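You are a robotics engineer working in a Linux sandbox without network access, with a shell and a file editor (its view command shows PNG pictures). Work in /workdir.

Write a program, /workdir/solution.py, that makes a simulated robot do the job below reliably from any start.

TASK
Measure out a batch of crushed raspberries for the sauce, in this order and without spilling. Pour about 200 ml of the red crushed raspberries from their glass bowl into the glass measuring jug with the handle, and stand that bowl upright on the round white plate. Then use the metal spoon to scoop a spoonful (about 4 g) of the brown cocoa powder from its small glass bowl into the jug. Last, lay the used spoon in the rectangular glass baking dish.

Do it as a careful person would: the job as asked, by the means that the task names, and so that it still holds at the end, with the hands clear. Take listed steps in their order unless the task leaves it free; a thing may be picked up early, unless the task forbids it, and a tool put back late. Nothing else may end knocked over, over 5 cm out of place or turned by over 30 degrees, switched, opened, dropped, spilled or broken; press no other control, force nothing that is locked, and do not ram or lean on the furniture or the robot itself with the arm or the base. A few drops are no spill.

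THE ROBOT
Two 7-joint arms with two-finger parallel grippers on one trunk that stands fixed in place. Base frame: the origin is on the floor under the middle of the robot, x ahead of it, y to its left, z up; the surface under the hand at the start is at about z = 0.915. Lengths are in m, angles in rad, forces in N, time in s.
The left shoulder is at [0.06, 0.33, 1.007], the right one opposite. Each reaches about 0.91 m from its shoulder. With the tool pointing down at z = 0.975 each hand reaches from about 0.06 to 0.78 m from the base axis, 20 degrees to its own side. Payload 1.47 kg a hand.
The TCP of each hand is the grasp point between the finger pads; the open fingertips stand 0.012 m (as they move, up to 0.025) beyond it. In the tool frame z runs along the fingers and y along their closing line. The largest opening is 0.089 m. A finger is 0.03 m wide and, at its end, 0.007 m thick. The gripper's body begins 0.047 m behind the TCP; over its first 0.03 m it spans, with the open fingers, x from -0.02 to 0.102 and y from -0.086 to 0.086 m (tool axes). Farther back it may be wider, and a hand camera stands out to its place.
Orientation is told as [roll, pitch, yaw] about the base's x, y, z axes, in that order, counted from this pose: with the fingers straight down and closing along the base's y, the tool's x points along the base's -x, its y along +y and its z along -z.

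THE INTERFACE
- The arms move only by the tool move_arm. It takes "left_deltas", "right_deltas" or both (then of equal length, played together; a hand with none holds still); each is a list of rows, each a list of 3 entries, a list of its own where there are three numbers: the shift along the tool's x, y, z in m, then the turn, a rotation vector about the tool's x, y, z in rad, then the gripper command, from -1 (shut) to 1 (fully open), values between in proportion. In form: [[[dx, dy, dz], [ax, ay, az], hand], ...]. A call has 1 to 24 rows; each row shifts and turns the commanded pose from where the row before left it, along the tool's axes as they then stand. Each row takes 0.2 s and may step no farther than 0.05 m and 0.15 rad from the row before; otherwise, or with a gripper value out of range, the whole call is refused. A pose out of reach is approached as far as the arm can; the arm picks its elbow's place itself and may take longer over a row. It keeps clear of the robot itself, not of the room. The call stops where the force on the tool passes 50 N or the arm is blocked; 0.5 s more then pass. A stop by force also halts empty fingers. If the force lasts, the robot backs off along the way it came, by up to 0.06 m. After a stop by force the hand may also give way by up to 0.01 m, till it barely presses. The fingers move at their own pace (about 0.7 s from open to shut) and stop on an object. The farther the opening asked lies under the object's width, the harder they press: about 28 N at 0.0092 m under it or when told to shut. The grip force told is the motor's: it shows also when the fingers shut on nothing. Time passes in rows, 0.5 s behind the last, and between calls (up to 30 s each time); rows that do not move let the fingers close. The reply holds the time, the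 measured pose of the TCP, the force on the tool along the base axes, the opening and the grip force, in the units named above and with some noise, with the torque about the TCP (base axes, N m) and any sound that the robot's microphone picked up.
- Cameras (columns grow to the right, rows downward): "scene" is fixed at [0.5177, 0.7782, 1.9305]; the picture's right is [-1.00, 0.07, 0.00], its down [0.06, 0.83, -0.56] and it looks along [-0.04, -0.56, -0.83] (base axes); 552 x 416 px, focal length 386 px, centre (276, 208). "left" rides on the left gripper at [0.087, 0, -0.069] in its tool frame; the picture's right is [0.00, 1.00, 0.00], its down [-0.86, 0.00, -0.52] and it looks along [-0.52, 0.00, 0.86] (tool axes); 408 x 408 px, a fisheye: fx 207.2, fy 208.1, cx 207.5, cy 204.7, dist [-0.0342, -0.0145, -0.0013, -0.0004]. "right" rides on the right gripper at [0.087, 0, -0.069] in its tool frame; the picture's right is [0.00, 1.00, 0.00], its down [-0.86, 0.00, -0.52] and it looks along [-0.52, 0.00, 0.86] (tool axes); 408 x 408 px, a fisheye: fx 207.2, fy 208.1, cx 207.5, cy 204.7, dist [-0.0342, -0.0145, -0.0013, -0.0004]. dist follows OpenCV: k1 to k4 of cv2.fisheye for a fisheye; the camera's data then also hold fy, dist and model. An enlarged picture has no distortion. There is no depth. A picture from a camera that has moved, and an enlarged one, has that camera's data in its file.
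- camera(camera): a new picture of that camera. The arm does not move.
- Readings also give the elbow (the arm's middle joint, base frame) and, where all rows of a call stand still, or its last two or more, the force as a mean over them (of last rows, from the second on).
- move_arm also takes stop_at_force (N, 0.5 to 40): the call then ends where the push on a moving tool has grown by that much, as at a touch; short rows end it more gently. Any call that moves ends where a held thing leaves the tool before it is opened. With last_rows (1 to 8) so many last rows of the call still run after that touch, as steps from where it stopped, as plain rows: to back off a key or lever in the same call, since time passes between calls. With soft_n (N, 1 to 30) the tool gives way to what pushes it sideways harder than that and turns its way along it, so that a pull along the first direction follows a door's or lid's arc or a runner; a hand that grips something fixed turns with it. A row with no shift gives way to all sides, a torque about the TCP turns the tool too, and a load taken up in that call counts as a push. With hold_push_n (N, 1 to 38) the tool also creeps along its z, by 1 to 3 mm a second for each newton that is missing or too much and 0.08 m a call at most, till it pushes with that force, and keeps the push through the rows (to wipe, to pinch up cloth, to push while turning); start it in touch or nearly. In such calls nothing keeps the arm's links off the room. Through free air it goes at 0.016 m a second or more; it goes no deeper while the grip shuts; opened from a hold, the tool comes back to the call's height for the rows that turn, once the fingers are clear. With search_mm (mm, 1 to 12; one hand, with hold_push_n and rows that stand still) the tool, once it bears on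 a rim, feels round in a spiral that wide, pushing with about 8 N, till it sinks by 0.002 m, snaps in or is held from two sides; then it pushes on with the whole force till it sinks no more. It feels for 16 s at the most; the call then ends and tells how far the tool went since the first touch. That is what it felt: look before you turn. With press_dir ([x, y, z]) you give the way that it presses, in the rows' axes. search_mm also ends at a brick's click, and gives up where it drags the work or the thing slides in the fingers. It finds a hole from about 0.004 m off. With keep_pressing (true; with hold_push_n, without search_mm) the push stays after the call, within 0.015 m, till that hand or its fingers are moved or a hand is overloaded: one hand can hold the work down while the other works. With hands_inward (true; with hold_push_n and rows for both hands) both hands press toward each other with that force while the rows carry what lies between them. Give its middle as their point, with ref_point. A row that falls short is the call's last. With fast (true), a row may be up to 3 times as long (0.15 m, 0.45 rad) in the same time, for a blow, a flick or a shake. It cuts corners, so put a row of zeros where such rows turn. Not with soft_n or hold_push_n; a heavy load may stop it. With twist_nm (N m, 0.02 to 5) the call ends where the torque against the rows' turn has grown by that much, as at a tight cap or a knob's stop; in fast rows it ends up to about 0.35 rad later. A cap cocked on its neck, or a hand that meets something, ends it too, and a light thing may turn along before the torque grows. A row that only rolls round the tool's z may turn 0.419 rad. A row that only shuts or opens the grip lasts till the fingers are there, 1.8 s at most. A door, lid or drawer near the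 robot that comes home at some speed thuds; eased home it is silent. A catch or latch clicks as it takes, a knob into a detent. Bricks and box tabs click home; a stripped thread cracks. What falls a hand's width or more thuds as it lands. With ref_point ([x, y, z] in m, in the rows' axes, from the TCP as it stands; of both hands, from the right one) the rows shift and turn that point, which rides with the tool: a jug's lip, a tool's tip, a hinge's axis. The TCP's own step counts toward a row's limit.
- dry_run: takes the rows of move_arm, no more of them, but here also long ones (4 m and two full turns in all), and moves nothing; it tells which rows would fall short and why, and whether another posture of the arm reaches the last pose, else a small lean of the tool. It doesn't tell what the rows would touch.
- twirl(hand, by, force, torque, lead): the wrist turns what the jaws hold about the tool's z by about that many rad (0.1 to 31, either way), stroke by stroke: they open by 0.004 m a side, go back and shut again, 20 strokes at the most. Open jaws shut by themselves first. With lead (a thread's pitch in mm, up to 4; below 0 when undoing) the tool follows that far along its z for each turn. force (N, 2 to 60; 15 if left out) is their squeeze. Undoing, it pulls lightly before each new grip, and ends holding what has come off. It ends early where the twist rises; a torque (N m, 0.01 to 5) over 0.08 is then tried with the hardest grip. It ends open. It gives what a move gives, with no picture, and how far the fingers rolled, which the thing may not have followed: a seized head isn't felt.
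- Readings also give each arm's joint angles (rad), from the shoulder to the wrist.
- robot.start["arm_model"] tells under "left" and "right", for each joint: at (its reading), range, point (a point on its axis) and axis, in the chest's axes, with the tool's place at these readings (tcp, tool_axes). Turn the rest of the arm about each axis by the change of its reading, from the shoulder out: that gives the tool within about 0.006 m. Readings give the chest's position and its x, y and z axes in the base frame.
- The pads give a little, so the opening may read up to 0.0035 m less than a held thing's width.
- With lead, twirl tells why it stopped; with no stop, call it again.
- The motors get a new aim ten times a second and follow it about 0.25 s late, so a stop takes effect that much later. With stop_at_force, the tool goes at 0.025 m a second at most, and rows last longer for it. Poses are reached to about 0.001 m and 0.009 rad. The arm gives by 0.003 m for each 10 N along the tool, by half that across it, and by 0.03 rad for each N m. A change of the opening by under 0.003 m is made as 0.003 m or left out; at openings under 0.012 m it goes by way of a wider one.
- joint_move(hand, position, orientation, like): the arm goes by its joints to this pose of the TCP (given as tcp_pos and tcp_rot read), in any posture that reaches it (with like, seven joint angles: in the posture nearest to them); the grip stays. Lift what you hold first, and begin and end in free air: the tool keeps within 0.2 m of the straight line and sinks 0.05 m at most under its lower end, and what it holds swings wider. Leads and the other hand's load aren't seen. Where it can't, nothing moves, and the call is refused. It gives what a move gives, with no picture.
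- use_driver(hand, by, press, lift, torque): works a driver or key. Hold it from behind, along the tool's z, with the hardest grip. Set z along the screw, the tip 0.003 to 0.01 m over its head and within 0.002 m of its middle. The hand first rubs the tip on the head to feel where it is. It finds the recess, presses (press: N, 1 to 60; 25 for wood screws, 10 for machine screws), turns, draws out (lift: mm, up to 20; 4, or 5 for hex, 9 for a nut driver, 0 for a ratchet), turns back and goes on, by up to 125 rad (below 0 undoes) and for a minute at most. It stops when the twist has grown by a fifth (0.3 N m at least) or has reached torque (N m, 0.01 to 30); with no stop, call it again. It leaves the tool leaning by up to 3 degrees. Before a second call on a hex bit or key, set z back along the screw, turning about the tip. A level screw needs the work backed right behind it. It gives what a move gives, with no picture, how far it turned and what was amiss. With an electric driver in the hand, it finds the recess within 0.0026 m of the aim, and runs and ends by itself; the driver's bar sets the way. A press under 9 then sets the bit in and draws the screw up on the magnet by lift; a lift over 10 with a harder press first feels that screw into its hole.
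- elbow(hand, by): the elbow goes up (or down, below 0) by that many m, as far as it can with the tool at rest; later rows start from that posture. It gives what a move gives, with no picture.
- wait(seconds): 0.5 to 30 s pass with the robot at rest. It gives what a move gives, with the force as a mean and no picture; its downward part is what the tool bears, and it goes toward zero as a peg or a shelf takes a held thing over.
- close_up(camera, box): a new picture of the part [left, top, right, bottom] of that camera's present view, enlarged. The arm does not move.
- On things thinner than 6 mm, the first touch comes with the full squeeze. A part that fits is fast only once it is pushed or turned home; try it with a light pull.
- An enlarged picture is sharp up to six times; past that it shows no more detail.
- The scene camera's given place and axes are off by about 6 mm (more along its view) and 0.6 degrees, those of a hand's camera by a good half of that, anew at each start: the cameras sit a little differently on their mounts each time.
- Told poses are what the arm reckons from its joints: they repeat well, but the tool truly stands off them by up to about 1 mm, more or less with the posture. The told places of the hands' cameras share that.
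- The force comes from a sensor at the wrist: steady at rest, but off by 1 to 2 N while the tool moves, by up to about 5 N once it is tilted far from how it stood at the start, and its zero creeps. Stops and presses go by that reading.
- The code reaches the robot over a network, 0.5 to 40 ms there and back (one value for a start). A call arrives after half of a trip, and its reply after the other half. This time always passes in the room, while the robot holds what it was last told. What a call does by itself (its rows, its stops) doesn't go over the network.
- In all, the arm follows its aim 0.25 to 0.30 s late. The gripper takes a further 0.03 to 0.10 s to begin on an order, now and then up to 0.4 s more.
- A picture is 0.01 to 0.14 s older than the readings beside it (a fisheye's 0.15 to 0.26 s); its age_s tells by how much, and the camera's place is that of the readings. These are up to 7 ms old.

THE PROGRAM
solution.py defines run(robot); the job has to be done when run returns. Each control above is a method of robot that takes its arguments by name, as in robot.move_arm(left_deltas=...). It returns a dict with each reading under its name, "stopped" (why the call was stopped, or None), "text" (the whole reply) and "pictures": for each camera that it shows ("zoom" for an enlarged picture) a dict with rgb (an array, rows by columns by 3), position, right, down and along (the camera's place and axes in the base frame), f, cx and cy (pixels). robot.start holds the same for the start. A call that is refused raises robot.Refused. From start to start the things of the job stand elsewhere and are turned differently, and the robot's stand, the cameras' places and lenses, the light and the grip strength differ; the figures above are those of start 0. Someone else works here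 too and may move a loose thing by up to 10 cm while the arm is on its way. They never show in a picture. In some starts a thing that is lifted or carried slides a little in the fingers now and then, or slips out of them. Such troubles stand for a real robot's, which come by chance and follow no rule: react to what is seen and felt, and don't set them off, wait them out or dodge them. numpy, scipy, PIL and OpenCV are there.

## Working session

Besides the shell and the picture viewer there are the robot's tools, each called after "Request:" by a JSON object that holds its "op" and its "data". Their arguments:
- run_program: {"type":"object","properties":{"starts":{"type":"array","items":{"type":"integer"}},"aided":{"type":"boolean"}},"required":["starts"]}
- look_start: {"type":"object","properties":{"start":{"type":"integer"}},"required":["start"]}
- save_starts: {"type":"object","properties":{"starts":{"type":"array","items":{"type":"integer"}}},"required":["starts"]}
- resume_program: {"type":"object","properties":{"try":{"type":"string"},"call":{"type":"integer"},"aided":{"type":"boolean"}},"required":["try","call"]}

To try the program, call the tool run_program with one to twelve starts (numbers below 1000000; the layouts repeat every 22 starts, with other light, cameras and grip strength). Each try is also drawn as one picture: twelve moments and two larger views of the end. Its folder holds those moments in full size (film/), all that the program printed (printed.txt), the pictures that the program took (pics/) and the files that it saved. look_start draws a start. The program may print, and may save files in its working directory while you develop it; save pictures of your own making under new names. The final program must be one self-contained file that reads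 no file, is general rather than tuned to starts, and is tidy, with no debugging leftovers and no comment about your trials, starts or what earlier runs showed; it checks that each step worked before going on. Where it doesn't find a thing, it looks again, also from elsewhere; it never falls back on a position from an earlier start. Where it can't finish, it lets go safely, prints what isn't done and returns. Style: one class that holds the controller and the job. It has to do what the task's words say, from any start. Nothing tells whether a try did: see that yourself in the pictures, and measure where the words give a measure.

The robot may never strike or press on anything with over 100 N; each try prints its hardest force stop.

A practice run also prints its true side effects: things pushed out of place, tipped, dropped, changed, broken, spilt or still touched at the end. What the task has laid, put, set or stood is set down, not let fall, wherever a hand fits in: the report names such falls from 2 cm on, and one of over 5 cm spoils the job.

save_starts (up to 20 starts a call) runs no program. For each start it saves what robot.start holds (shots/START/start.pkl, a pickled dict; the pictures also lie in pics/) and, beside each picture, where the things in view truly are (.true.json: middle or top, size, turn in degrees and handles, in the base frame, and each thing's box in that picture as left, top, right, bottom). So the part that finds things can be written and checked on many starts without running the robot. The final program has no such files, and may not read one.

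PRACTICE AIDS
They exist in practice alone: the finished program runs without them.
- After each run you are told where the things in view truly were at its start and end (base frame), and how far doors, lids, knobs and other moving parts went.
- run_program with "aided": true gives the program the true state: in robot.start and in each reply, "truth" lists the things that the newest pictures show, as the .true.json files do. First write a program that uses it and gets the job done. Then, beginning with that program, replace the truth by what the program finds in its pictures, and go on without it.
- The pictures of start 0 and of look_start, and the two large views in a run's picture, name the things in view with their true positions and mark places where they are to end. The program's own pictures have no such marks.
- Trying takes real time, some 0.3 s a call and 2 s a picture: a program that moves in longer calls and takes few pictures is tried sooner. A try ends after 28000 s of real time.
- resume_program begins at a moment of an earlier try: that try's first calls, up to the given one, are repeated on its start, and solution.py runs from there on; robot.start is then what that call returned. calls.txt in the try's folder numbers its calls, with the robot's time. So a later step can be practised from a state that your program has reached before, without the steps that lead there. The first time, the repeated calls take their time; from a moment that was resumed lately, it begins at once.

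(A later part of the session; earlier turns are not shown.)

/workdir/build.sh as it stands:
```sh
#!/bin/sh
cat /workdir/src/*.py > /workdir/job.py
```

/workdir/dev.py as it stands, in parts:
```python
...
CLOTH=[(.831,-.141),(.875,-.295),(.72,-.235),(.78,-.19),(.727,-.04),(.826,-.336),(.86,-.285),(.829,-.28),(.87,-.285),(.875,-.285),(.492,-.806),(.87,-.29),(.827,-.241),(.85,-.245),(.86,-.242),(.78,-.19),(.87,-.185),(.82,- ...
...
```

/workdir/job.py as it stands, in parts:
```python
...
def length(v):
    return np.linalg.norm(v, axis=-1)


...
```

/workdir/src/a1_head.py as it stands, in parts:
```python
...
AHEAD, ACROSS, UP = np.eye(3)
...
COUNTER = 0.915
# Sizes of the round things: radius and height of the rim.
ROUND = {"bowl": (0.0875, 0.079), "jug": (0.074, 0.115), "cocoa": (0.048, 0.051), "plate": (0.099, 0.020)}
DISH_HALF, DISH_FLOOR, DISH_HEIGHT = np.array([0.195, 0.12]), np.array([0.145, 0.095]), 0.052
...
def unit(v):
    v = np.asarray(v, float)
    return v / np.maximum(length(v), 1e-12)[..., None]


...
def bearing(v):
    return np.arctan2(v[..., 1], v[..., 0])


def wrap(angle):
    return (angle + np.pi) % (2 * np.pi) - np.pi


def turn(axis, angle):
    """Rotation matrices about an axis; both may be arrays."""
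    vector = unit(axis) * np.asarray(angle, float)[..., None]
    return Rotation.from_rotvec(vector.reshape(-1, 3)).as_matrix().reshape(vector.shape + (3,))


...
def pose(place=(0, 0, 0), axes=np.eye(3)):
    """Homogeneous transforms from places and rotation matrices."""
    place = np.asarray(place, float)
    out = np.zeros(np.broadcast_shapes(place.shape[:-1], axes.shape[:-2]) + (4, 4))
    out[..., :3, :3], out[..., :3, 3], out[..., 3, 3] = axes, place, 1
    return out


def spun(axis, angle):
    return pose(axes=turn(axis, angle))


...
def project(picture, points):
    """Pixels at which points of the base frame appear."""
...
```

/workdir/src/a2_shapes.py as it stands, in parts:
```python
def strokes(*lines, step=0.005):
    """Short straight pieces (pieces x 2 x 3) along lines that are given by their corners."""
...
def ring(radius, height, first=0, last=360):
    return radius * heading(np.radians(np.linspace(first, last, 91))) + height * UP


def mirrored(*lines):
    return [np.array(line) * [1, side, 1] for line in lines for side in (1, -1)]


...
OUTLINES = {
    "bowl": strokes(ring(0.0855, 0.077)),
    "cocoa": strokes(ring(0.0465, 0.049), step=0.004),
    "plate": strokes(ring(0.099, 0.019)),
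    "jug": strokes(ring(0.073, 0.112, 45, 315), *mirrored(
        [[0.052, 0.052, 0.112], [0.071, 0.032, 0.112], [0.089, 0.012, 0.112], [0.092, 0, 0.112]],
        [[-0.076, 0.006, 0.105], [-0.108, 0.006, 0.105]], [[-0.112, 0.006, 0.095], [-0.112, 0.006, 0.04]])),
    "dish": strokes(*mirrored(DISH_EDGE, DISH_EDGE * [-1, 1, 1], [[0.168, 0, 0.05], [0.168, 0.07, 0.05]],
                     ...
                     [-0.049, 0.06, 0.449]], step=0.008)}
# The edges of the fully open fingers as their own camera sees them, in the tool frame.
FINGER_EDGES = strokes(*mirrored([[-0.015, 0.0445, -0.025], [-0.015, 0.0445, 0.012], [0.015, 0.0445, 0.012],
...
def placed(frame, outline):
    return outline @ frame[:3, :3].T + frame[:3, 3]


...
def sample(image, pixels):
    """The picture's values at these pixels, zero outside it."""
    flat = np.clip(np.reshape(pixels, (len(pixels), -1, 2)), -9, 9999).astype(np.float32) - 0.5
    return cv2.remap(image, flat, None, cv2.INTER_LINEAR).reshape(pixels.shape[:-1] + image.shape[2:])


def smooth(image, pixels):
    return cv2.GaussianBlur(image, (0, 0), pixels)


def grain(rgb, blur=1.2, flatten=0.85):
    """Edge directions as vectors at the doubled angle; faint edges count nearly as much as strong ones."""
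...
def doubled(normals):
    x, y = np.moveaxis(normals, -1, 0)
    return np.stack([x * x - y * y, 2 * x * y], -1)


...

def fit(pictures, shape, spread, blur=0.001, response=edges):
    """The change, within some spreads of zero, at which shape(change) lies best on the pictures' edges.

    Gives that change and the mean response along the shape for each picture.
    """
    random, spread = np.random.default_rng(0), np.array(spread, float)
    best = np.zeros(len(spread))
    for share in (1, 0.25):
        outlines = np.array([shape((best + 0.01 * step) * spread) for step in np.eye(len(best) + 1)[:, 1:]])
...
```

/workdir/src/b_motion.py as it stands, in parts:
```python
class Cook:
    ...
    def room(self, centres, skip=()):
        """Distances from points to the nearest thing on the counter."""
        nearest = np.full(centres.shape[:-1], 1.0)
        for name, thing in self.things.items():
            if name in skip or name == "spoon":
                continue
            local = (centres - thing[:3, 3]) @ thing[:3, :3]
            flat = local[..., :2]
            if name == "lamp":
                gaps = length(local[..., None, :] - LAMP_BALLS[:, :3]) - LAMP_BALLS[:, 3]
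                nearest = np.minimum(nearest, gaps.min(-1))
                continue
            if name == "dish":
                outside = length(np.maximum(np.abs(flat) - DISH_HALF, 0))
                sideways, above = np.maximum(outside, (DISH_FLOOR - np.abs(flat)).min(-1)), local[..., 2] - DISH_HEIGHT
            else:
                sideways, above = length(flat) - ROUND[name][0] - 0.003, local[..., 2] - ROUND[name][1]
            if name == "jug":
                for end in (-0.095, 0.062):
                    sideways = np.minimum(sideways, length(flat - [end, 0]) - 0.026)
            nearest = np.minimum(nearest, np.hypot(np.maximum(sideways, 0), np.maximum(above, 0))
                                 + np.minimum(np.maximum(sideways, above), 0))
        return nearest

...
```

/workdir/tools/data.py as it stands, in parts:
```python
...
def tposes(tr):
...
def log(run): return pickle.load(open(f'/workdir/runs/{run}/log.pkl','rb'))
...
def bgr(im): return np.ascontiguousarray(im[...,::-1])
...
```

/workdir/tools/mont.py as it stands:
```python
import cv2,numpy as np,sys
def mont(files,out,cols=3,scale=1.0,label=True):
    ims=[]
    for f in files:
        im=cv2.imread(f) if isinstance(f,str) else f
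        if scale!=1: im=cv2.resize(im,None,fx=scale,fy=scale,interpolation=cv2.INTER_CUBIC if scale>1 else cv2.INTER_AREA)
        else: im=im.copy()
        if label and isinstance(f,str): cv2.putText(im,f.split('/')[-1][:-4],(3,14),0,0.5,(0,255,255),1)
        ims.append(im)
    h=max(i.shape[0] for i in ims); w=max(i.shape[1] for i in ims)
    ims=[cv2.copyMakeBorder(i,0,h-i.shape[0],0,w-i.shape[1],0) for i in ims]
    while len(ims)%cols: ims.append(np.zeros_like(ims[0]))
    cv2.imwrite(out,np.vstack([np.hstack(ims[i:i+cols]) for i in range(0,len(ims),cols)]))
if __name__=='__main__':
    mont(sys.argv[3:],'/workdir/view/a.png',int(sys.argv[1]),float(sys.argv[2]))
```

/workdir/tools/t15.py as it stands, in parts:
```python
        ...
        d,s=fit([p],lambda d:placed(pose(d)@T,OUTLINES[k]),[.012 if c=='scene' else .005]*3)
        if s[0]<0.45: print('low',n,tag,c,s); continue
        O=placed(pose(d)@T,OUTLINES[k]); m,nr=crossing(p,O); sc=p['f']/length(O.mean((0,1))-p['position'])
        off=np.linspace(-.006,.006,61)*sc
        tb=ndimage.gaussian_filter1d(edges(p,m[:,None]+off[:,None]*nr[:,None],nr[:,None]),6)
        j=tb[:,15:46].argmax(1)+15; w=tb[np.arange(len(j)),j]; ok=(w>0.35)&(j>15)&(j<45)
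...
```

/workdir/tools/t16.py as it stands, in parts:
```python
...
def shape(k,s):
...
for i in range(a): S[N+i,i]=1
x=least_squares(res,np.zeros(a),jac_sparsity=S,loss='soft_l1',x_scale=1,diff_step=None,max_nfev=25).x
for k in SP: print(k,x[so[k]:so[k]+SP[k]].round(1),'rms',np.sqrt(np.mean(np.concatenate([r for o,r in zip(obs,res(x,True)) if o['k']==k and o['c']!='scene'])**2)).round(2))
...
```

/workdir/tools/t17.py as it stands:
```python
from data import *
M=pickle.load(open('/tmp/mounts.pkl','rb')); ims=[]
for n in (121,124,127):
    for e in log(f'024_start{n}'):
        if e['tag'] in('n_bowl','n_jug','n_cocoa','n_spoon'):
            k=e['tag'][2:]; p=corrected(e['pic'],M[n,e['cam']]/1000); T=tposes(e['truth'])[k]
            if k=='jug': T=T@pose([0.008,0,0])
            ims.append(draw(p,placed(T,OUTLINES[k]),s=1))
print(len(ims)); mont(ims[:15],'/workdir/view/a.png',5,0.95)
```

View /workdir/view/a.png

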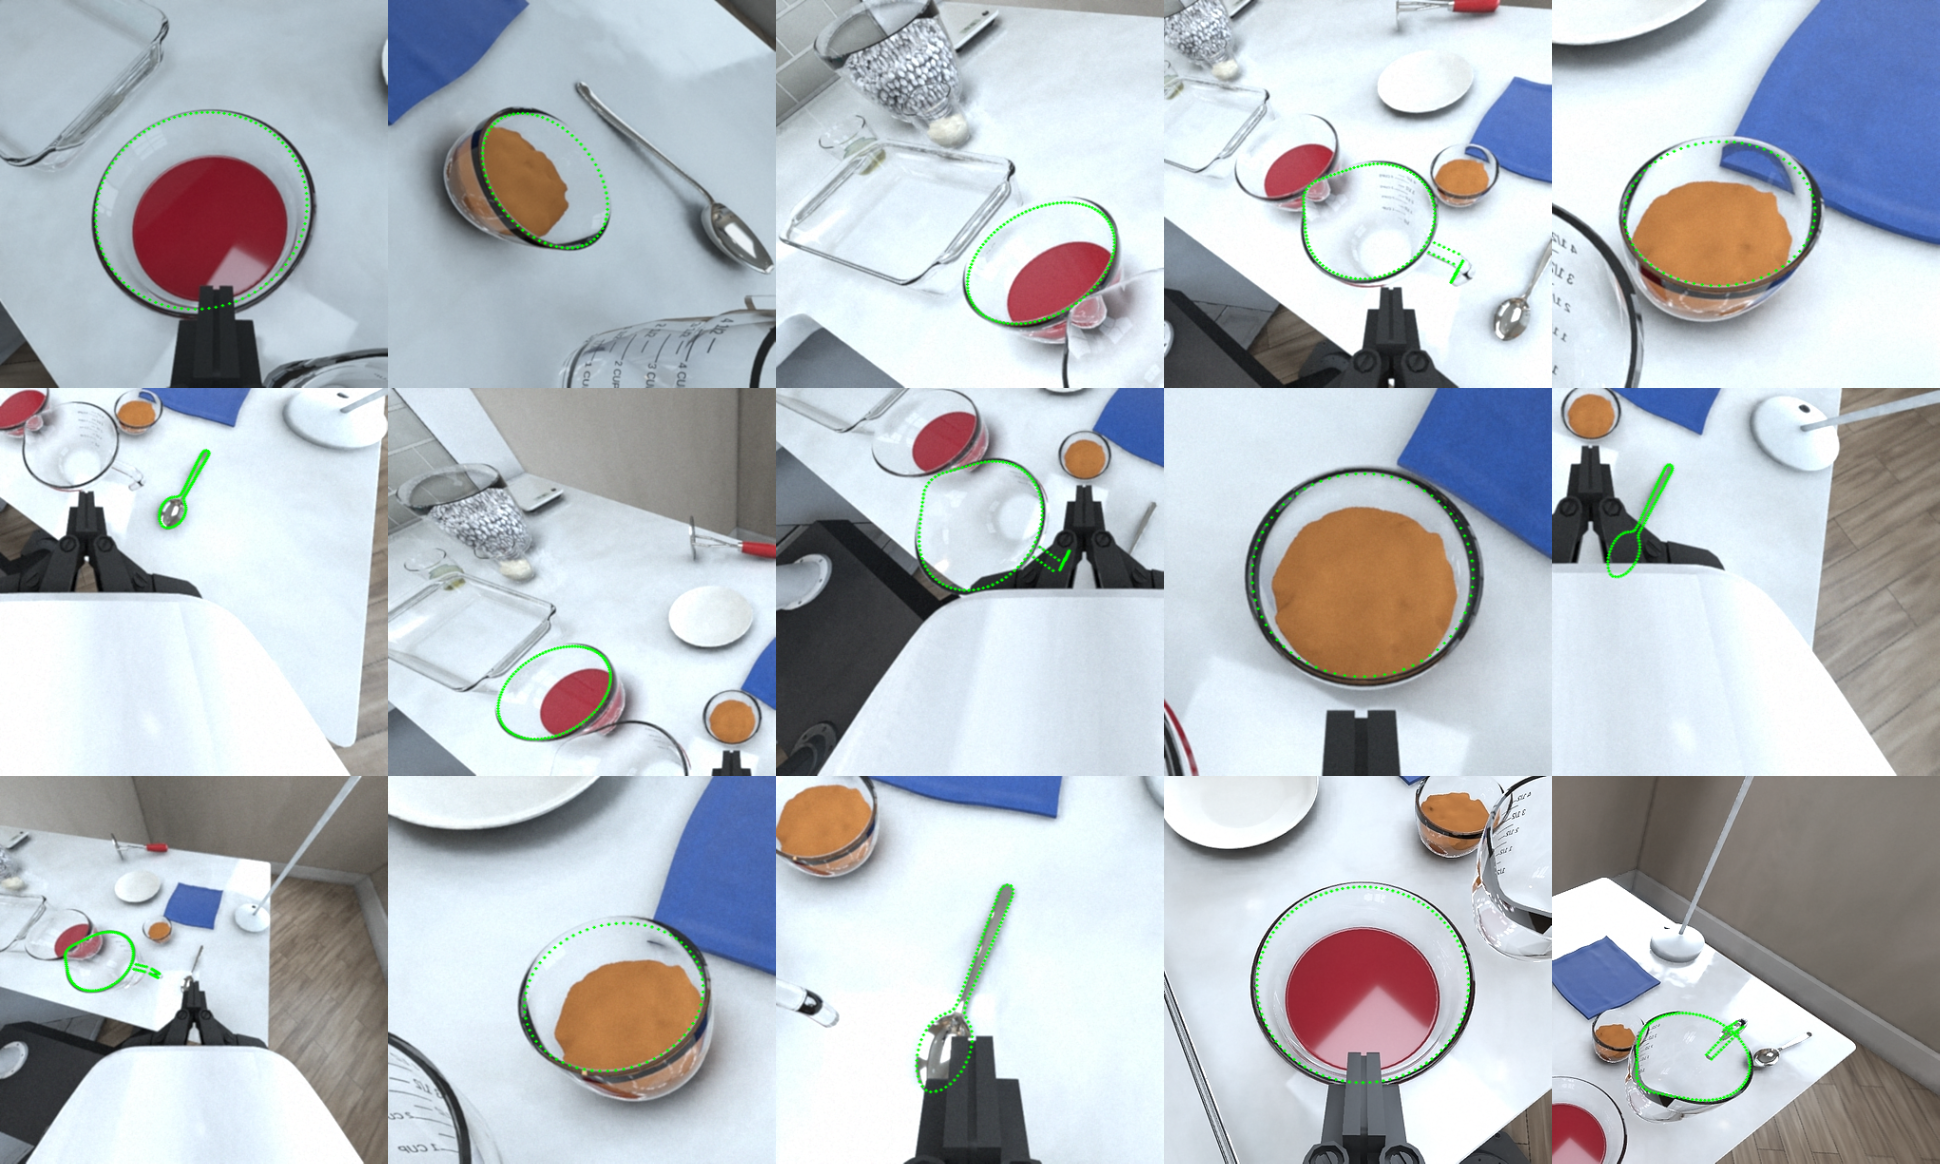

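```bash
cd /workdir && python - <<'E'
import re
s=open('src/a2_shapes.py').read()
s=s.replace('ring(0.0855, 0.077)','ring(0.087, 0.078)').replace('ring(0.0465, 0.049)','ring(0.048, 0.05)').replace('ring(0.099, 0.019)','ring(0.0995, 0.02)')
s=s.replace('''ring(0.073, 0.112, 45, 315), *mirrored(
        [[0.052, 0.052, 0.112], [0.071, 0.032, 0.112], [0.089, 0.012, 0.112], [0.092, 0, 0.112]],
        [[-0.076, 0.006, 0.105], [-0.108, 0.006, 0.105]], [[-0.112, 0.006, 0.095], [-0.112, 0.006, 0.04]])),''','''ring(0.0745, 0.112, 45, 315), *mirrored(
        [[0.053, 0.053, 0.112], [0.068, 0.034, 0.112], [0.084, 0.012, 0.112], [0.087, 0, 0.112]],
        [[-0.078, 0.006, 0.105], [-0.112, 0.006, 0.105]], [[-0.12, 0.006, 0.095], [-0.122, 0.006, 0.05]])),''')
s=s.replace('blur=0.001,','blur=0.0018,')
open('src/a2_shapes.py','w').write(s)
for f in('tools/data.py','dev.py'):
    s=open(f).read().replace('0.0175','0.025'); open(f,'w').write(s)
s=open('tools/t15.py').read().replace("nr[:,None]),6)","nr[:,None]),5 if k in('spoon','plate') else 10)").replace("if s[0]<0.45","if s[0]<0.45 or p['f']/length(T[:3,3]-p['position'])<700"); s=s.replace("print('low',n,tag,c,s); ",""); open('tools/t15.py','w').write(s)
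E
./build.sh; cd tools; python t15.py; sed -i 's/max_nfev=25/max_nfev=60/' t16.py; python t16.py; sed -i "s/if k=='jug': T=T@pose(\[0.008,0,0\])/pass/; s/('n_bowl','n_jug','n_cocoa','n_spoon')/('z_jug',)/; s/(121,124,127)/(121,122,123,128,129)/" t17.py; python t17.py
```

```text
bowl 45 [0.9287 1.114  1.3325 1.535 ]
cocoa 66 [0.8092 1.0155 1.2194 1.4338]
plate 44 [0.763  0.8736 1.0872 1.1791]
jug 33 [0.9473 1.103  1.2023 1.3861]
dish 11 [0.5694 0.8011 0.9615 1.1176]
spoon 53 [0.5023 0.774  0.9595 1.0754]
bowl [ 0.6 -0.1] rms 1.19
cocoa [ 0.4 -0.5] rms 1.43
plate [ 0.3 -1.3] rms 0.82
jug [ 1.3 -0.5  2.1] rms 1.23
15Traceback (most recent call last):
  File "/workdir/tools/t16.py", line 31, in <module>
    for k in SP: print(k,x[so[k]:so[k]+SP[k]].round(1),'rms',np.sqrt(np.mean(np.concatenate([r for o,r in zip(obs,res(x,True)) if o['k']==k and o['c']!='scene'])**2)).round(2))
                                                                             ~~~~~~~~~~~~~~^^^^^^^^^^^^^^^^^^^^^^^^^^^^^^^^^^^^^^^^^^^^^^^^^^^^^^^^^^^^^^^^^^^^^^
ValueError: need at least one array to concatenate
```

View /workdir/view/a.png

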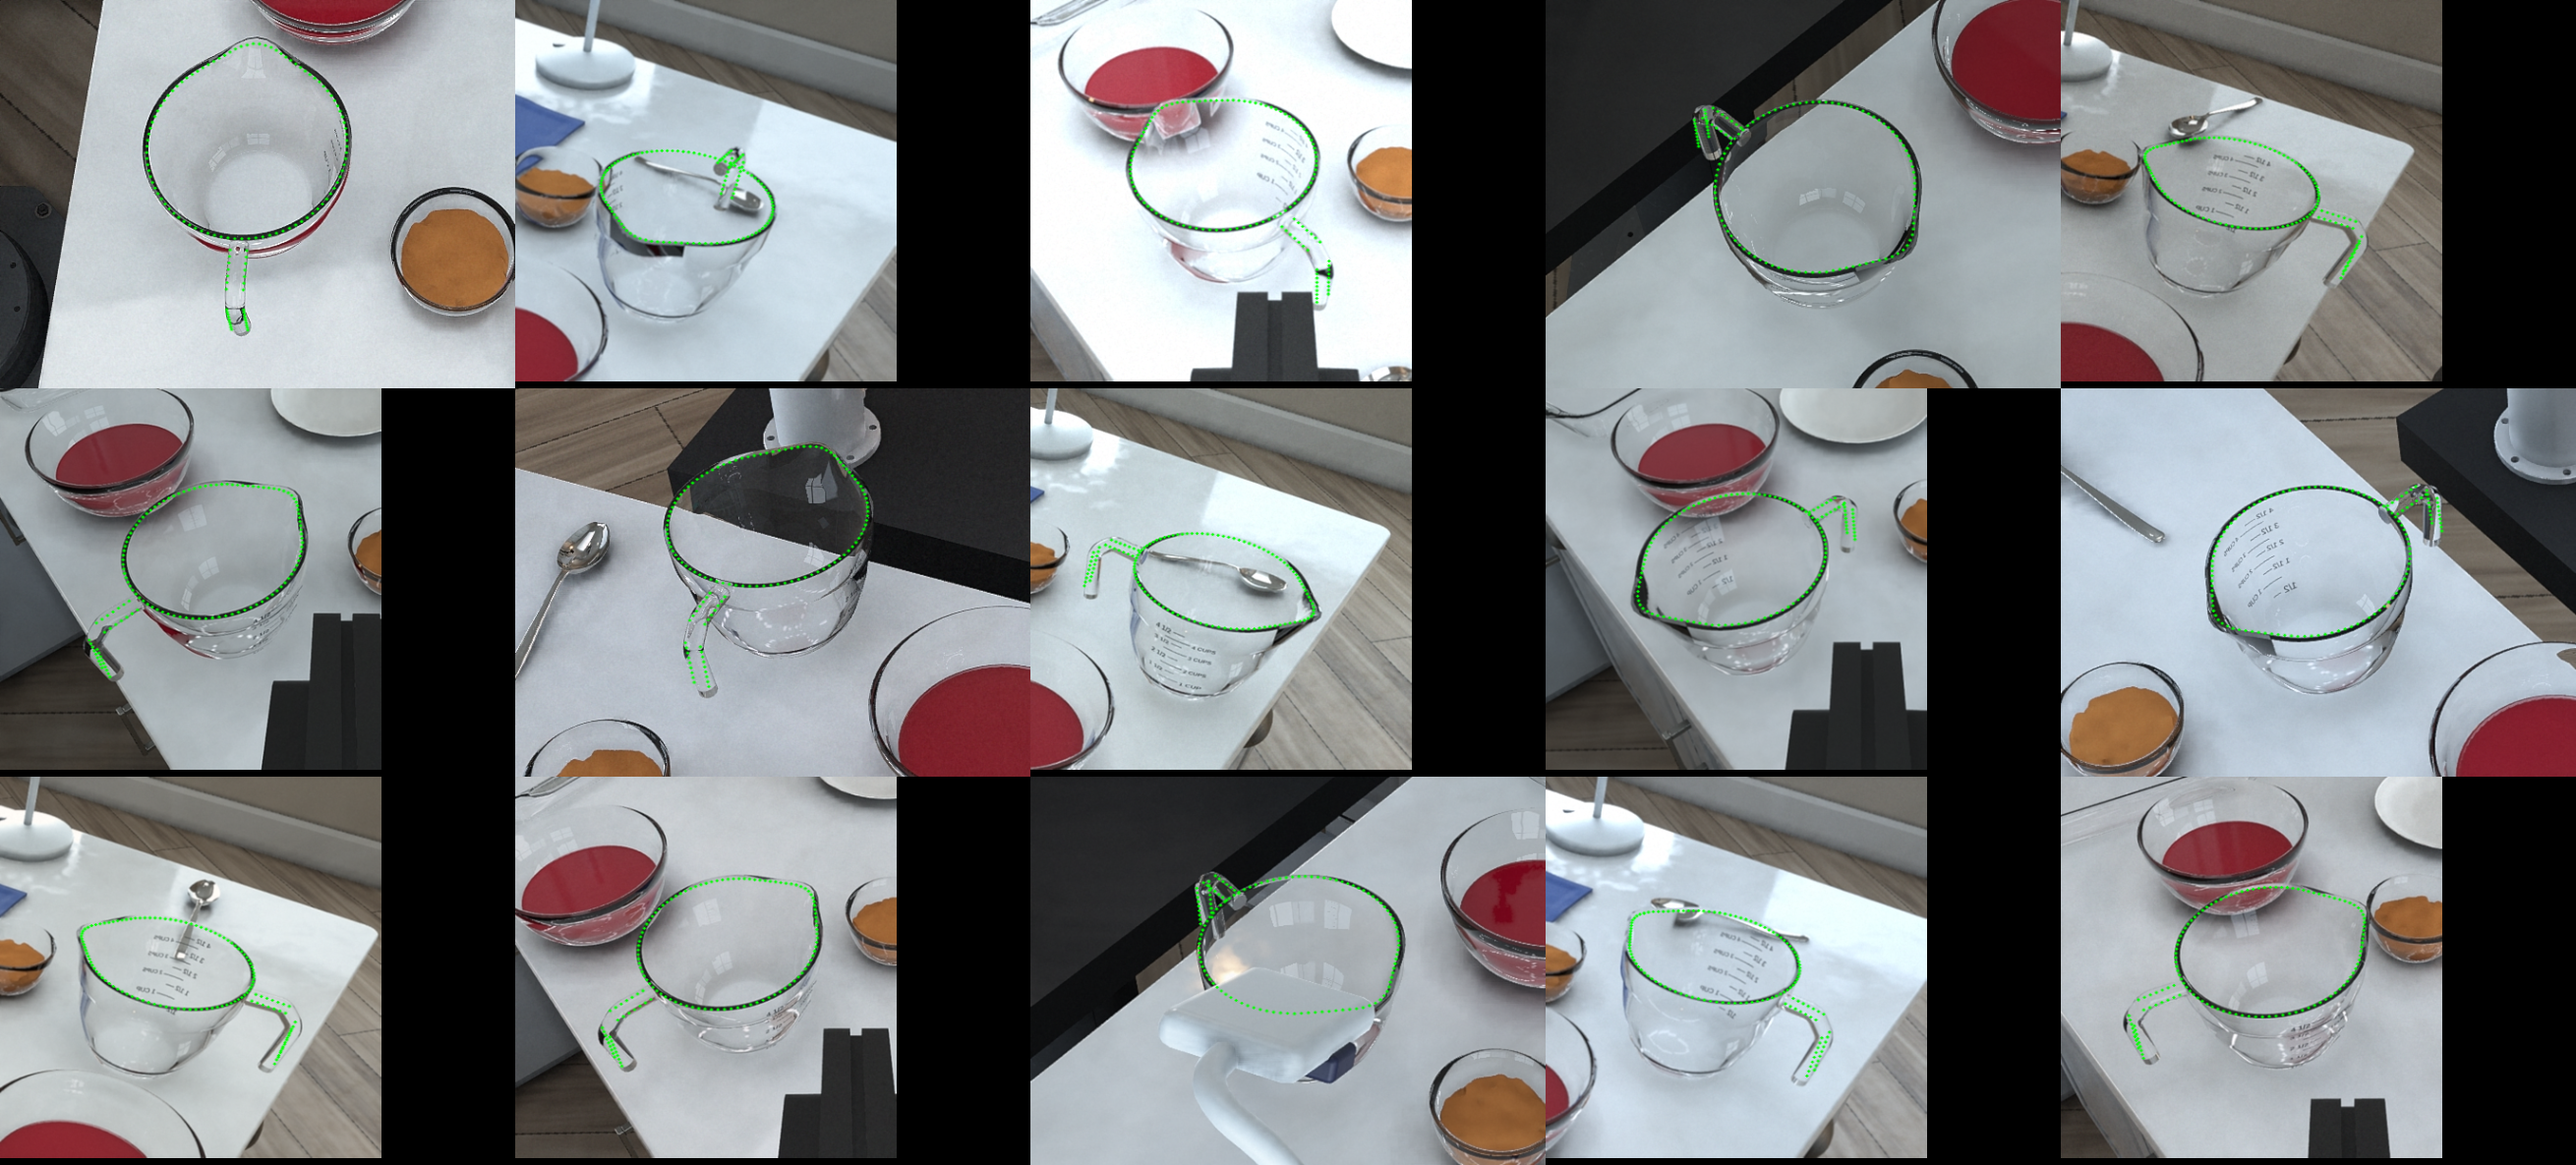

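```bash
cd /workdir && python - <<'E'
s=open('src/a2_shapes.py').read()
s=s.replace('ring(0.087, 0.078)','ring(0.0875, 0.078)').replace('ring(0.048, 0.05)','ring(0.0483, 0.05)').replace('ring(0.0995, 0.02)','ring(0.0995, 0.019)')
s=s.replace('ring(0.0745, 0.112, 45, 315)','ring(0.0755, 0.112, 45, 315)').replace('[[-0.078, 0.006, 0.105], [-0.112, 0.006, 0.105]], [[-0.12, 0.006, 0.095], [-0.122, 0.006, 0.05]]','[[-0.08, 0.006, 0.103], [-0.114, 0.006, 0.103], [-0.124, 0.006, 0.09], [-0.12, 0.006, 0.045]]')
s+='''
def tint(picture, colour):
    """Per pixel, from 0 to 1: how surely it shows raspberries ("red") or cocoa ("brown")."""
    if colour not in picture:
        red, green, blue = np.moveaxis(smooth(picture["rgb"].astype(np.float32), 0.6), 2, 0)
        warm = np.clip(((red - np.minimum(green, blue)) / (red + 20) - 0.17) / 0.2, 0, 1)
        yellow = (green - blue) / np.maximum(red - blue, 1)
        picture["red"] = warm * np.clip((0.2 - yellow) / 0.1, 0, 1)
        picture["brown"] = warm ** 2 * np.clip((0.25 - np.abs(yellow - 0.45)) / 0.08, 0, 1)
    return picture[colour]


def level_grid(centre, count, step, height):
    x, y = np.meshgrid(*[np.arange(-count, count + 1) * step] * 2)
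    return np.dstack([centre[0] + x, centre[1] + y, np.full_like(x, height)])


def edge_map(picture, centre, count, height):
    """The picture's edge directions, laid onto a level plane."""
    if "grain" not in picture:
        picture["grain"] = grain(picture["rgb"])
    pixels = project(picture, level_grid(centre, count, MAP_STEP, height)).astype(np.float32)
    seen = sample(picture["grain"], pixels)
    angle = np.arctan2(seen[..., 1], seen[..., 0]) / 2
    normal = np.dstack([np.cos(angle), np.sin(angle)])
    turned = np.dstack([np.sum(np.gradient(pixels, axis=axis) * normal, 2) for axis in (1, 0)])
    return (doubled(unit(turned)) * np.minimum(length(seen), 1.2)[..., None]).astype(np.float32)


def stencil(outline, yaw, count):
    """An outline turned by the yaw, drawn like an edge map."""
    outline = placed(spun(UP, yaw), outline)[..., :2]
    column, row = (np.round(outline.mean(1) / MAP_STEP).astype(int) + count).T
    out = np.zeros((2 * count + 1, 2 * count + 1, 2), np.float32)
    np.add.at(out, (row, column), -doubled(unit(outline[:, 1] - outline[:, 0])) / len(outline))
    return out


def search(name, pictures, centre, half, most=5):
    """The likeliest poses of a thing that stands on the counter within half of the centre, best first."""
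    height, yaws = SEARCH[name]
    outline = OUTLINES[name][np.abs(OUTLINES[name][..., 2] - height).max(1) < 0.011]
    rim, count = int(length(outline[..., :2]).max() / MAP_STEP) + 2, int(half / MAP_STEP)
    maps = [edge_map(picture, centre, count + rim, COUNTER + height) for picture in pictures]
    places = level_grid(centre, count, MAP_STEP, COUNTER)
    best, best_yaw = np.full(places.shape[:2], -9.0), np.zeros(places.shape[:2])
    for yaw in np.radians(yaws):
        total = 0
        for picture, seen in zip(pictures, maps):
            match = np.maximum(cv2.matchTemplate(seen, stencil(outline, yaw, rim), cv2.TM_CCORR), 0) ** 2
            slack = 1 + 2 * int(1.5 * picture["doubt"] * length(picture["position"] - centre) / MAP_STEP)
            total = total + smooth(cv2.dilate(match, np.ones((slack, slack))), 0.2 * slack)
        best_yaw[total > best] = yaw
        best = np.maximum(best, total)
    if name in CONTENTS:
        colour, level, radius = CONTENTS[name]
        shown = [sample(tint(picture, colour), project(picture, places + level * UP)) for picture in pictures]
        best = best * (0.1 + smooth(np.max(shown, 0), 0.6 * radius / MAP_STEP))
    found = []
    for _ in range(most):
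        at = np.unravel_index(best.argmax(), best.shape)
        found.append((best[at], pose(places[at], turn(UP, best_yaw[at]))))
        best[length(places - places[at]) < 0.04] = -9
    return found

'''
s=s.replace('''# The edges of the fully''','''# The height at which each thing's outline is sought, and at which turns (degrees).
SEARCH = {"bowl": (0.078, [0]), "cocoa": (0.05, [0]), "plate": (0.019, [0]), "lamp": (0.012, [0]),
          "jug": (0.112, range(0, 360, 15)), "dish": (0.05, range(0, 180, 3)), "spoon": (0.011, range(0, 360, 5))}
MAP_STEP = 0.003
# Colour, height and radius of what lies in the bowls.
CONTENTS = {"bowl": ("red", 0.034, 0.05), "cocoa": ("brown", 0.026, 0.03)}
# The edges of the fully''')
s=s.replace('''    outline = OUTLINES[name][np.abs(OUTLINES[name][..., 2] - height).max(1) < 0.011]''','''    outline = OUTLINES[name] + RAISED.get(name, 0) * UP
    outline = outline[np.abs(outline[..., 2] - height).max(1) < 0.011]''')
s=s.replace('places[at], turn(UP, best_yaw[at])','places[at] + RAISED.get(name, 0) * UP, turn(UP, best_yaw[at])').replace('MAP_STEP = 0.003','MAP_STEP = 0.003\nRAISED = {"spoon": 0.009}')
open('src/a2_shapes.py','w').write(s)
for f in('tools/data.py','dev.py'):
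    s=open(f).read().replace('*0.025\n','*0.027\n'); open(f,'w').write(s)
s=open('src/b_motion.py').read().replace('for end in (-0.095, 0.062):','for end in (-0.105, 0.064):'); open('src/b_motion.py','w').write(s)
s=open('src/a1_head.py').read().replace('"bowl": (0.0875, 0.079), "jug": (0.074, 0.115), "cocoa": (0.048, 0.051)','"bowl": (0.0875, 0.079), "jug": (0.076, 0.115), "cocoa": (0.048, 0.051)'); open('src/a1_head.py','w').write(s)
E
grep -n "0.027" dev.py tools/data.py | cut -c1-120; ./build.sh
cat > tools/t18.py <<'E'
from data import *
tm={}
for run in [f'024_start{n}' for n in list(range(121,131))+[142]]+[f'015_start{n}' for n in range(110,120)]:
    n=int(run[9:]); L=log(run); P=[e for e in L if e['tag']=='base']; tp=tposes(P[-1]['truth'])
    R=turn(UP,np.radians(-45 if n%22==10 else 0)); tp['lamp']=pose(np.r_[CLOTH[n%22],0.915]+R@[-0.027,-0.2435,0],R)
    pics=[dict(e['pic'],doubt=0.01 if e['cam']=='scene' else 0.005) for e in P]; o=f'{n} '
    for k in (sys.argv[1:] or SEARCH):
        t=time.time(); F=search(k,pics,np.array([0.5,-0.05,0.915]),0.9 if k=='lamp' else 0.75); tm[k]=time.time()-t
        err=[length(T[:2,3]-tp[k][:2,3]) for s,T in F]; i=int(np.argmin(err)); wrong=[s for (s,T),e in zip(F,err) if e>0.05]
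        dy=np.degrees(wrap(bearing(F[i][1][:3,0])-bearing(tp[k][:3,0])))
        o+=f"| {k} {i if err[i]<0.04 else 'X'} {F[i][0]:.2f}/{max(wrong+[0]):.2f} {err[i]*1000:.0f}"+(f" y{(dy+90)%180-90 if k=='dish' else dy:.0f} " if k in('jug','dish','spoon') else ' ')
    print(o)
print(tm)
E
cd tools; time python t18.py
```

```text
dev.py:26:            if k=='jug': c=c+heading(a)*0.027
dev.py:101:    return pose(np.r_[CLOTH[n],0.915]+R@[-0.027,-0.2435,0],R)
tools/data.py:13:        if k=='jug': c=c+heading(a)*0.027
121 | bowl 0 2.41/1.49 13 | cocoa 0 2.08/0.15 6 | plate 0 1.71/1.44 10 | lamp X 1.22/1.97 374 | jug 0 1.97/1.01 4 y0 | dish 0 0.81/0.65 10 y-1 | spoon X 2.31/2.31 982 y102 
122 | bowl 0 2.59/0.00 1 | cocoa 0 2.59/0.00 8 | plate 0 2.38/1.76 5 | lamp X 1.20/2.35 306 | jug 0 1.81/0.77 7 y-6 | dish 0 0.82/0.67 5 y0 | spoon X 2.12/2.33 282 y105 
123 | bowl 0 2.31/1.23 12 | cocoa 0 2.58/0.94 15 | plate 0 1.87/1.25 7 | lamp X 1.09/1.41 348 | jug 0 1.59/0.79 5 y-1 | dish 0 1.22/0.72 10 y0 | spoon X 2.25/2.29 335 y83 
124 | bowl 0 2.19/0.00 6 | cocoa 0 2.12/0.00 4 | plate 0 1.88/1.82 6 | lamp 1 1.68/2.18 21 | jug 0 1.58/0.75 5 y0 | dish 0 0.97/0.65 5 y1 | spoon X 2.08/2.33 199 y-80 
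125 | bowl 0 2.47/0.00 7 | cocoa 0 2.21/0.31 10 | plate 0 2.10/1.38 7 | lamp 1 1.49/2.15 3 | jug 0 2.12/0.80 8 y0 | dish 0 0.85/0.64 4 y1 | spoon X 2.19/2.27 287 y67 
126 | bowl 0 1.81/0.63 9 | cocoa 0 1.90/0.25 10 | plate 0 2.16/1.61 2 | lamp 4 1.19/2.53 6 | jug 0 1.80/0.69 5 y-5 | dish 0 0.78/0.68 11 y-2 | spoon X 2.08/2.21 336 y178 
127 | bowl 0 2.39/0.00 9 | cocoa 0 1.71/0.00 12 | plate 0 1.98/1.50 5 | lamp 2 1.73/2.72 9 | jug 0 1.99/0.72 3 y0 | dish 0 0.85/0.57 11 y-1 | spoon X 2.08/2.25 309 y156 
128 | bowl 0 2.63/0.00 7 | cocoa 0 2.14/0.28 11 | plate 1 1.87/1.94 5 | lamp 2 1.93/3.03 7 | jug 0 1.94/0.95 6 y-3 | dish 0 0.82/0.69 14 y-1 | spoon X 2.15/2.24 294 y-107 
129 | bowl 0 2.14/0.00 5 | cocoa 0 2.15/0.00 7 | plate 0 2.48/1.28 2 | lamp X 1.07/2.08 563 | jug 0 1.18/0.67 8 y144 | dish 0 0.78/0.63 11 y2 | spoon X 2.09/2.24 380 y-22 
130 | bowl 0 2.37/0.57 5 | cocoa 0 2.37/0.29 19 | plate 0 2.18/1.65 4 | lamp 4 1.15/2.16 13 | jug 0 2.22/0.94 3 y3 | dish 0 0.79/0.68 6 y-2 | spoon X 2.24/2.24 305 y89 
142 | bowl 0 1.97/0.00 10 | cocoa 0 1.17/0.17 8 | plate 0 1.59/1.53 2 | lamp X 1.41/2.06 598 | jug 0 1.19/1.09 10 y-15 | dish 0 0.75/0.52 13 y0 | spoon X 1.69/1.97 696 y-108 
110 | bowl 0 2.38/0.00 4 | cocoa 0 2.01/0.00 10 | plate 0 1.69/1.44 9 | lamp 1 1.62/2.41 6 | jug 0 1.68/0.93 8 y5 | dish 4 0.53/0.66 8 y-1 | spoon X 2.27/2.30 344 y81 
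111 | bowl 0 2.62/1.26 12 | cocoa 0 2.39/1.01 12 | plate 0 1.71/1.59 3 | lamp X 1.11/1.69 408 | jug 0 1.20/0.72 11 y1 | dish 0 1.21/0.64 1 y1 | spoon X 2.24/2.44 218 y-131 
112 | bowl 0 1.77/0.00 2 | cocoa 0 1.64/0.00 13 | plate 0 2.40/1.34 6 | lamp X 0.76/1.62 379 | jug 0 2.08/0.82 4 y0 | dish 0 0.80/0.61 11 y0 | spoon X 1.89/1.92 315 y117 
113 | bowl 0 2.48/0.00 3 | cocoa 0 2.36/0.20 13 | plate 0 2.11/2.05 7 | lamp 4 1.03/2.76 6 | jug 0 1.97/0.76 5 y0 | dish 0 0.65/0.60 8 y0 | spoon X 1.91/2.09 108 y71 
114 | bowl 0 3.06/0.00 3 | cocoa 0 2.54/0.00 6 | plate 2 1.57/2.33 6 | lamp 1 2.01/2.92 5 | jug 0 2.35/1.28 0 y0 | dish X 0.60/0.62 539 y0 | spoon X 2.29/2.29 243 y105 
115 | bowl 0 2.80/0.52 1 | cocoa 0 1.81/0.00 9 | plate 0 2.00/1.89 6 | lamp 2 1.65/1.79 8 | jug 0 1.45/0.89 2 y-5 | dish 0 1.65/0.58 14 y-1 | spoon X 2.17/2.27 398 y125 
116 | bowl 0 2.44/0.00 6 | cocoa 0 2.30/0.63 19 | plate 1 1.47/1.87 5 | lamp 1 1.56/2.41 27 | jug 0 2.06/0.82 5 y0 | dish 0 0.83/0.63 11 y-1 | spoon X 2.24/2.24 341 y-81 
117 | bowl 0 2.82/0.00 4 | cocoa 0 2.62/0.62 10 | plate 1 1.91/2.35 7 | lamp 2 2.13/2.56 10 | jug 0 2.13/1.14 5 y3 | dish 0 1.44/0.82 5 y0 | spoon X 2.17/2.29 370 y39 
118 | bowl 0 2.29/0.00 6 | cocoa 0 2.24/0.00 6 | plate 1 1.52/1.78 3 | lamp 2 1.21/1.70 9 | jug 0 1.74/0.76 4 y-0 | dish 0 1.34/0.81 8 y-1 | spoon X 2.28/2.39 353 y-176 
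119 | bowl 0 2.19/0.00 8 | cocoa 0 1.79/0.00 17 | plate 0 1.77/1.18 5 | lamp 0 2.00/1.81 2 | jug 0 1.41/0.74 8 y135 | dish 0 0.79/0.66 11 y0 | spoon X 2.24/2.24 473 y64 
{'bowl': 0.3814985752105713, 'cocoa': 0.32375383377075195, 'plate': 0.27452850341796875, 'lamp': 0.3705778121948242, 'jug': 2.2023141384124756, 'dish': 3.7923576831817627, 'spoon': 6.192312955856323}
real	4m1.916s
user	3m57.985s
sys	0m3.749s
```

```bash
cd /workdir && python - <<'E'
s=open('src/a2_shapes.py').read()
a=s.index('def edge_map'); 
s=s[:a]+'''def clutter(picture):
    """Per pixel, from 0 to 1: how little it looks like the plain, pale counter."""
    if "clutter" not in picture:
        rgb = smooth(picture["rgb"].astype(np.float32), 0.7)
        pale = np.median(rgb[rgb.mean(2) >= np.quantile(rgb.mean(2), 0.75)], 0)
        shade = np.log((rgb + 10) / (pale + 10))
        light = shade.mean(2)
        rough = np.hypot(*np.gradient(light))
        picture["clutter"] = np.clip(np.maximum.reduce(
            [(np.ptp(shade, axis=2) - 0.15) / 0.15, (-light - 0.5) / 0.3, (smooth(rough, 1) - 0.015) / 0.04]), 0, 1)
    return picture["clutter"]


def edge_map(picture, centre, count, height):
    """The picture's edge directions and its clutter, laid onto a level plane."""
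    if "grain" not in picture:
        picture["grain"] = grain(picture["rgb"])
    pixels = project(picture, level_grid(centre, count, MAP_STEP, height)).astype(np.float32)
    seen = sample(picture["grain"], pixels)
    angle = np.arctan2(seen[..., 1], seen[..., 0]) / 2
    normal = np.dstack([np.cos(angle), np.sin(angle)])
    turned = np.dstack([np.sum(np.gradient(pixels, axis=axis) * normal, 2) for axis in (1, 0)])
    directions = doubled(unit(turned)) * np.minimum(length(seen), 1.2)[..., None]
    return np.dstack([directions, sample(clutter(picture), pixels)]).astype(np.float32)


def stencil(outline, plain, yaw, count):
    """An outline and the plain ground that goes with it, turned by the yaw and drawn like an edge map."""
    out = np.zeros((2 * count + 1, 2 * count + 1, 3), np.float32)
    outline, plain = (placed(spun(UP, yaw), part)[..., :2] for part in (outline, plain))
    for part, values in ((outline, np.c_[-doubled(unit(outline[:, 1] - outline[:, 0])), np.zeros(len(outline))]),
                         (plain, -UP)):
        column, row = (np.round(part.mean(1) / MAP_STEP).astype(int) + count).T
        np.add.at(out, (row, column), values / len(part))
    return out


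def search(name, pictures, centre, half, most=5):
    """The likeliest poses of a thing that stands on the counter within half of the centre, best first."""
    height, yaws = SEARCH[name]
    outline, plain = OUTLINES[name] + RAISED.get(name, 0) * UP, PLAIN.get(name, np.zeros((0, 2, 3)))
    outline = outline[np.abs(outline[..., 2] - height).max(1) < 0.011]
    rim, count = int(length(np.r_[outline, plain][..., :2]).max() / MAP_STEP) + 2, int(half / MAP_STEP)
    maps = [edge_map(picture, centre, count + rim, COUNTER + height) for picture in pictures]
    places = level_grid(centre, count, MAP_STEP, COUNTER)
    best, best_yaw = np.full(places.shape[:2], -9.0), np.zeros(places.shape[:2])
    for yaw in np.radians(yaws):
        total, pattern = 0, stencil(outline, plain, yaw, rim)
        for picture, seen in zip(pictures, maps):
            match = np.maximum(cv2.matchTemplate(seen, pattern, cv2.TM_CCORR), 0) ** POW
            slack = 1 + 2 * int(1.5 * picture["doubt"] * length(picture["position"] - centre) / MAP_STEP)
            total = total + smooth(cv2.dilate(match, np.ones((slack, slack))), 0.2 * slack)
        best_yaw[total > best] = yaw
        best = np.maximum(best, total)
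    if name in CONTENTS:
        colour, level, radius = CONTENTS[name]
        shown = [sample(tint(picture, colour), project(picture, places + level * UP)) for picture in pictures]
        best = best * (0.1 + smooth(np.max(shown, 0), 0.6 * radius / MAP_STEP))
    found = []
    for _ in range(most):
        at = np.unravel_index(best.argmax(), best.shape)
        found.append((best[at], pose(places[at] + RAISED.get(name, 0) * UP, turn(UP, best_yaw[at]))))
        best[length(places - places[at]) < 0.04] = -9
    return found

POW=1
'''
s=s.replace('# The height at which','''# Lines in or round each thing along which a picture shows little else.
PLAIN = {"plate": strokes(ring(0.03, 0), ring(0.07, 0)), "lamp": strokes(ring(0.045, 0)),
         "dish": strokes(*mirrored([[-0.12, 0.02, 0], [0.12, 0.02, 0]], [[-0.12, 0.07, 0], [0.12, 0.07, 0]])),
         "spoon": strokes(*mirrored([[-0.125, 0, 0], [-0.108, 0, 0], [-0.1, 0.022, 0], [0.015, 0.022, 0], [0.05, 0.038, 0],
                                     [0.09, 0.034, 0], [0.112, 0, 0], [0.13, 0, 0]]))}
# The height at which''')
s=s.replace('range(0, 360, 5))}','range(0, 360, 6))}').replace('range(0, 180, 3)','range(0, 180, 4)')
open('src/a2_shapes.py','w').write(s)
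E
./build.sh; cd tools; cat > t18.py <<'E'
from data import *
from multiprocessing import Pool
cv2.setNumThreads(1)
def one(run):
    n=int(run[9:]); L=log(run); P=[e for e in L if e['tag']=='base']; tp=tposes(P[-1]['truth'])
    R=turn(UP,np.radians(-45 if n%22==10 else 0)); tp['lamp']=pose(np.r_[CLOTH[n%22],0.915]+R@[-0.027,-0.2435,0],R)
    pics=[dict(e['pic'],doubt=0.01 if e['cam']=='scene' else 0.005) for e in P]; o=f'{n} '
    for k in (sys.argv[1:] or SEARCH):
        F=search(k,pics,np.array([0.5,-0.05,0.915]),0.9 if k=='lamp' else 0.68)
        err=[length(T[:2,3]-tp[k][:2,3]) for s,T in F]; i=int(np.argmin(err)); wrong=[(s,T) for (s,T),e in zip(F,err) if e>0.05]
        dy=np.degrees(wrap(bearing(F[i][1][:3,0])-bearing(tp[k][:3,0])))
        o+=f"| {k} {i if err[i]<0.04 else 'X'} {F[i][0]:.2f}/{wrong[0][0]:.2f} {err[i]*1000:.0f}"+(f" y{(dy+90)%180-90 if k=='dish' else dy:.0f} " if k in('jug','dish','spoon') else ' ')+(str(F[0][1][:2,3].round(2)) if i else '')
    return o
for o in Pool(2).imap(one,[f'024_start{n}' for n in list(range(121,131))+[142]]+[f'015_start{n}' for n in range(110,120)]): print(o)
E
time OMP_NUM_THREADS=1 python t18.py plate lamp dish spoon
```

```text
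121 | plate 0 2.16/0.92 10 | lamp X 0.85/1.20 503 [ 0.89 -0.01]| dish 0 1.48/0.96 7 y-1 | spoon 0 1.29/1.15 5 y1 
122 | plate 0 2.57/0.92 5 | lamp X 1.04/1.29 510 [0.74 0.06]| dish 0 1.24/1.04 3 y0 | spoon 2 1.07/1.10 4 y-3 [ 0.82 -0.12]
123 | plate 0 2.30/0.89 7 | lamp 4 0.80/1.40 25 [0.76 0.11]| dish 0 1.73/1.20 7 y1 | spoon X 1.04/1.37 408 y167 [0.56 0.49]multiprocessing.pool.RemoteTraceback: 
"""
Traceback (most recent call last):
  File "/workdir/tools/t18.py", line 12, in one
    o+=f"| {k} {i if err[i]<0.04 else 'X'} {F[i][0]:.2f}/{wrong[0][0]:.2f} {err[i]*1000:.0f}"+(f" y{(dy+90)%180-90 if k=='dish' else dy:.0f} " if k in('jug','dish','spoon') else ' ')+(str(F[0][1][:2,3].round(2)) if i else '')
                                                          ~~~~~^^^
IndexError: list index out of range
"""

The above exception was the direct cause of the following exception:

Traceback (most recent call last):
  File "/workdir/tools/t18.py", line 14, in <module>
    for o in Pool(2).imap(one,[f'024_start{n}' for n in list(range(121,131))+[142]]+[f'015_start{n}' for n in range(110,120)]): print(o)
             ~~~~~~~~~~~~^^^^^^^^^^^^^^^^^^^^^^^^^^^^^^^^^^^^^^^^^^^^^^^^^^^^^^^^^^^^^^^^^^^^^^^^^^^^^^^^^^^^^^^^^^^^^^^^^^^^^
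IndexError: list index out of range

real	0m27.484s
user	0m53.034s
sys	0m0.519s
```

```bash
cd /workdir/tools && cat > t19.py <<'E'
from data import *
ims=[]
for n in (123,129):
    P=[e for e in log(f'024_start{n}') if e['tag']=='base']
    for e in P: ims.append(bgr(e['pic']['rgb']))
    for e in P:
        p=dict(e['pic']); ims.append(np.uint8(np.clip(np.dstack([length(grain(p['rgb']))/1.2]*2+[clutter(p)]),0,1)*255))
mont(ims,'/workdir/view/a.png',3,1.1)
E
python t19.py
```

```text
(no output)
```

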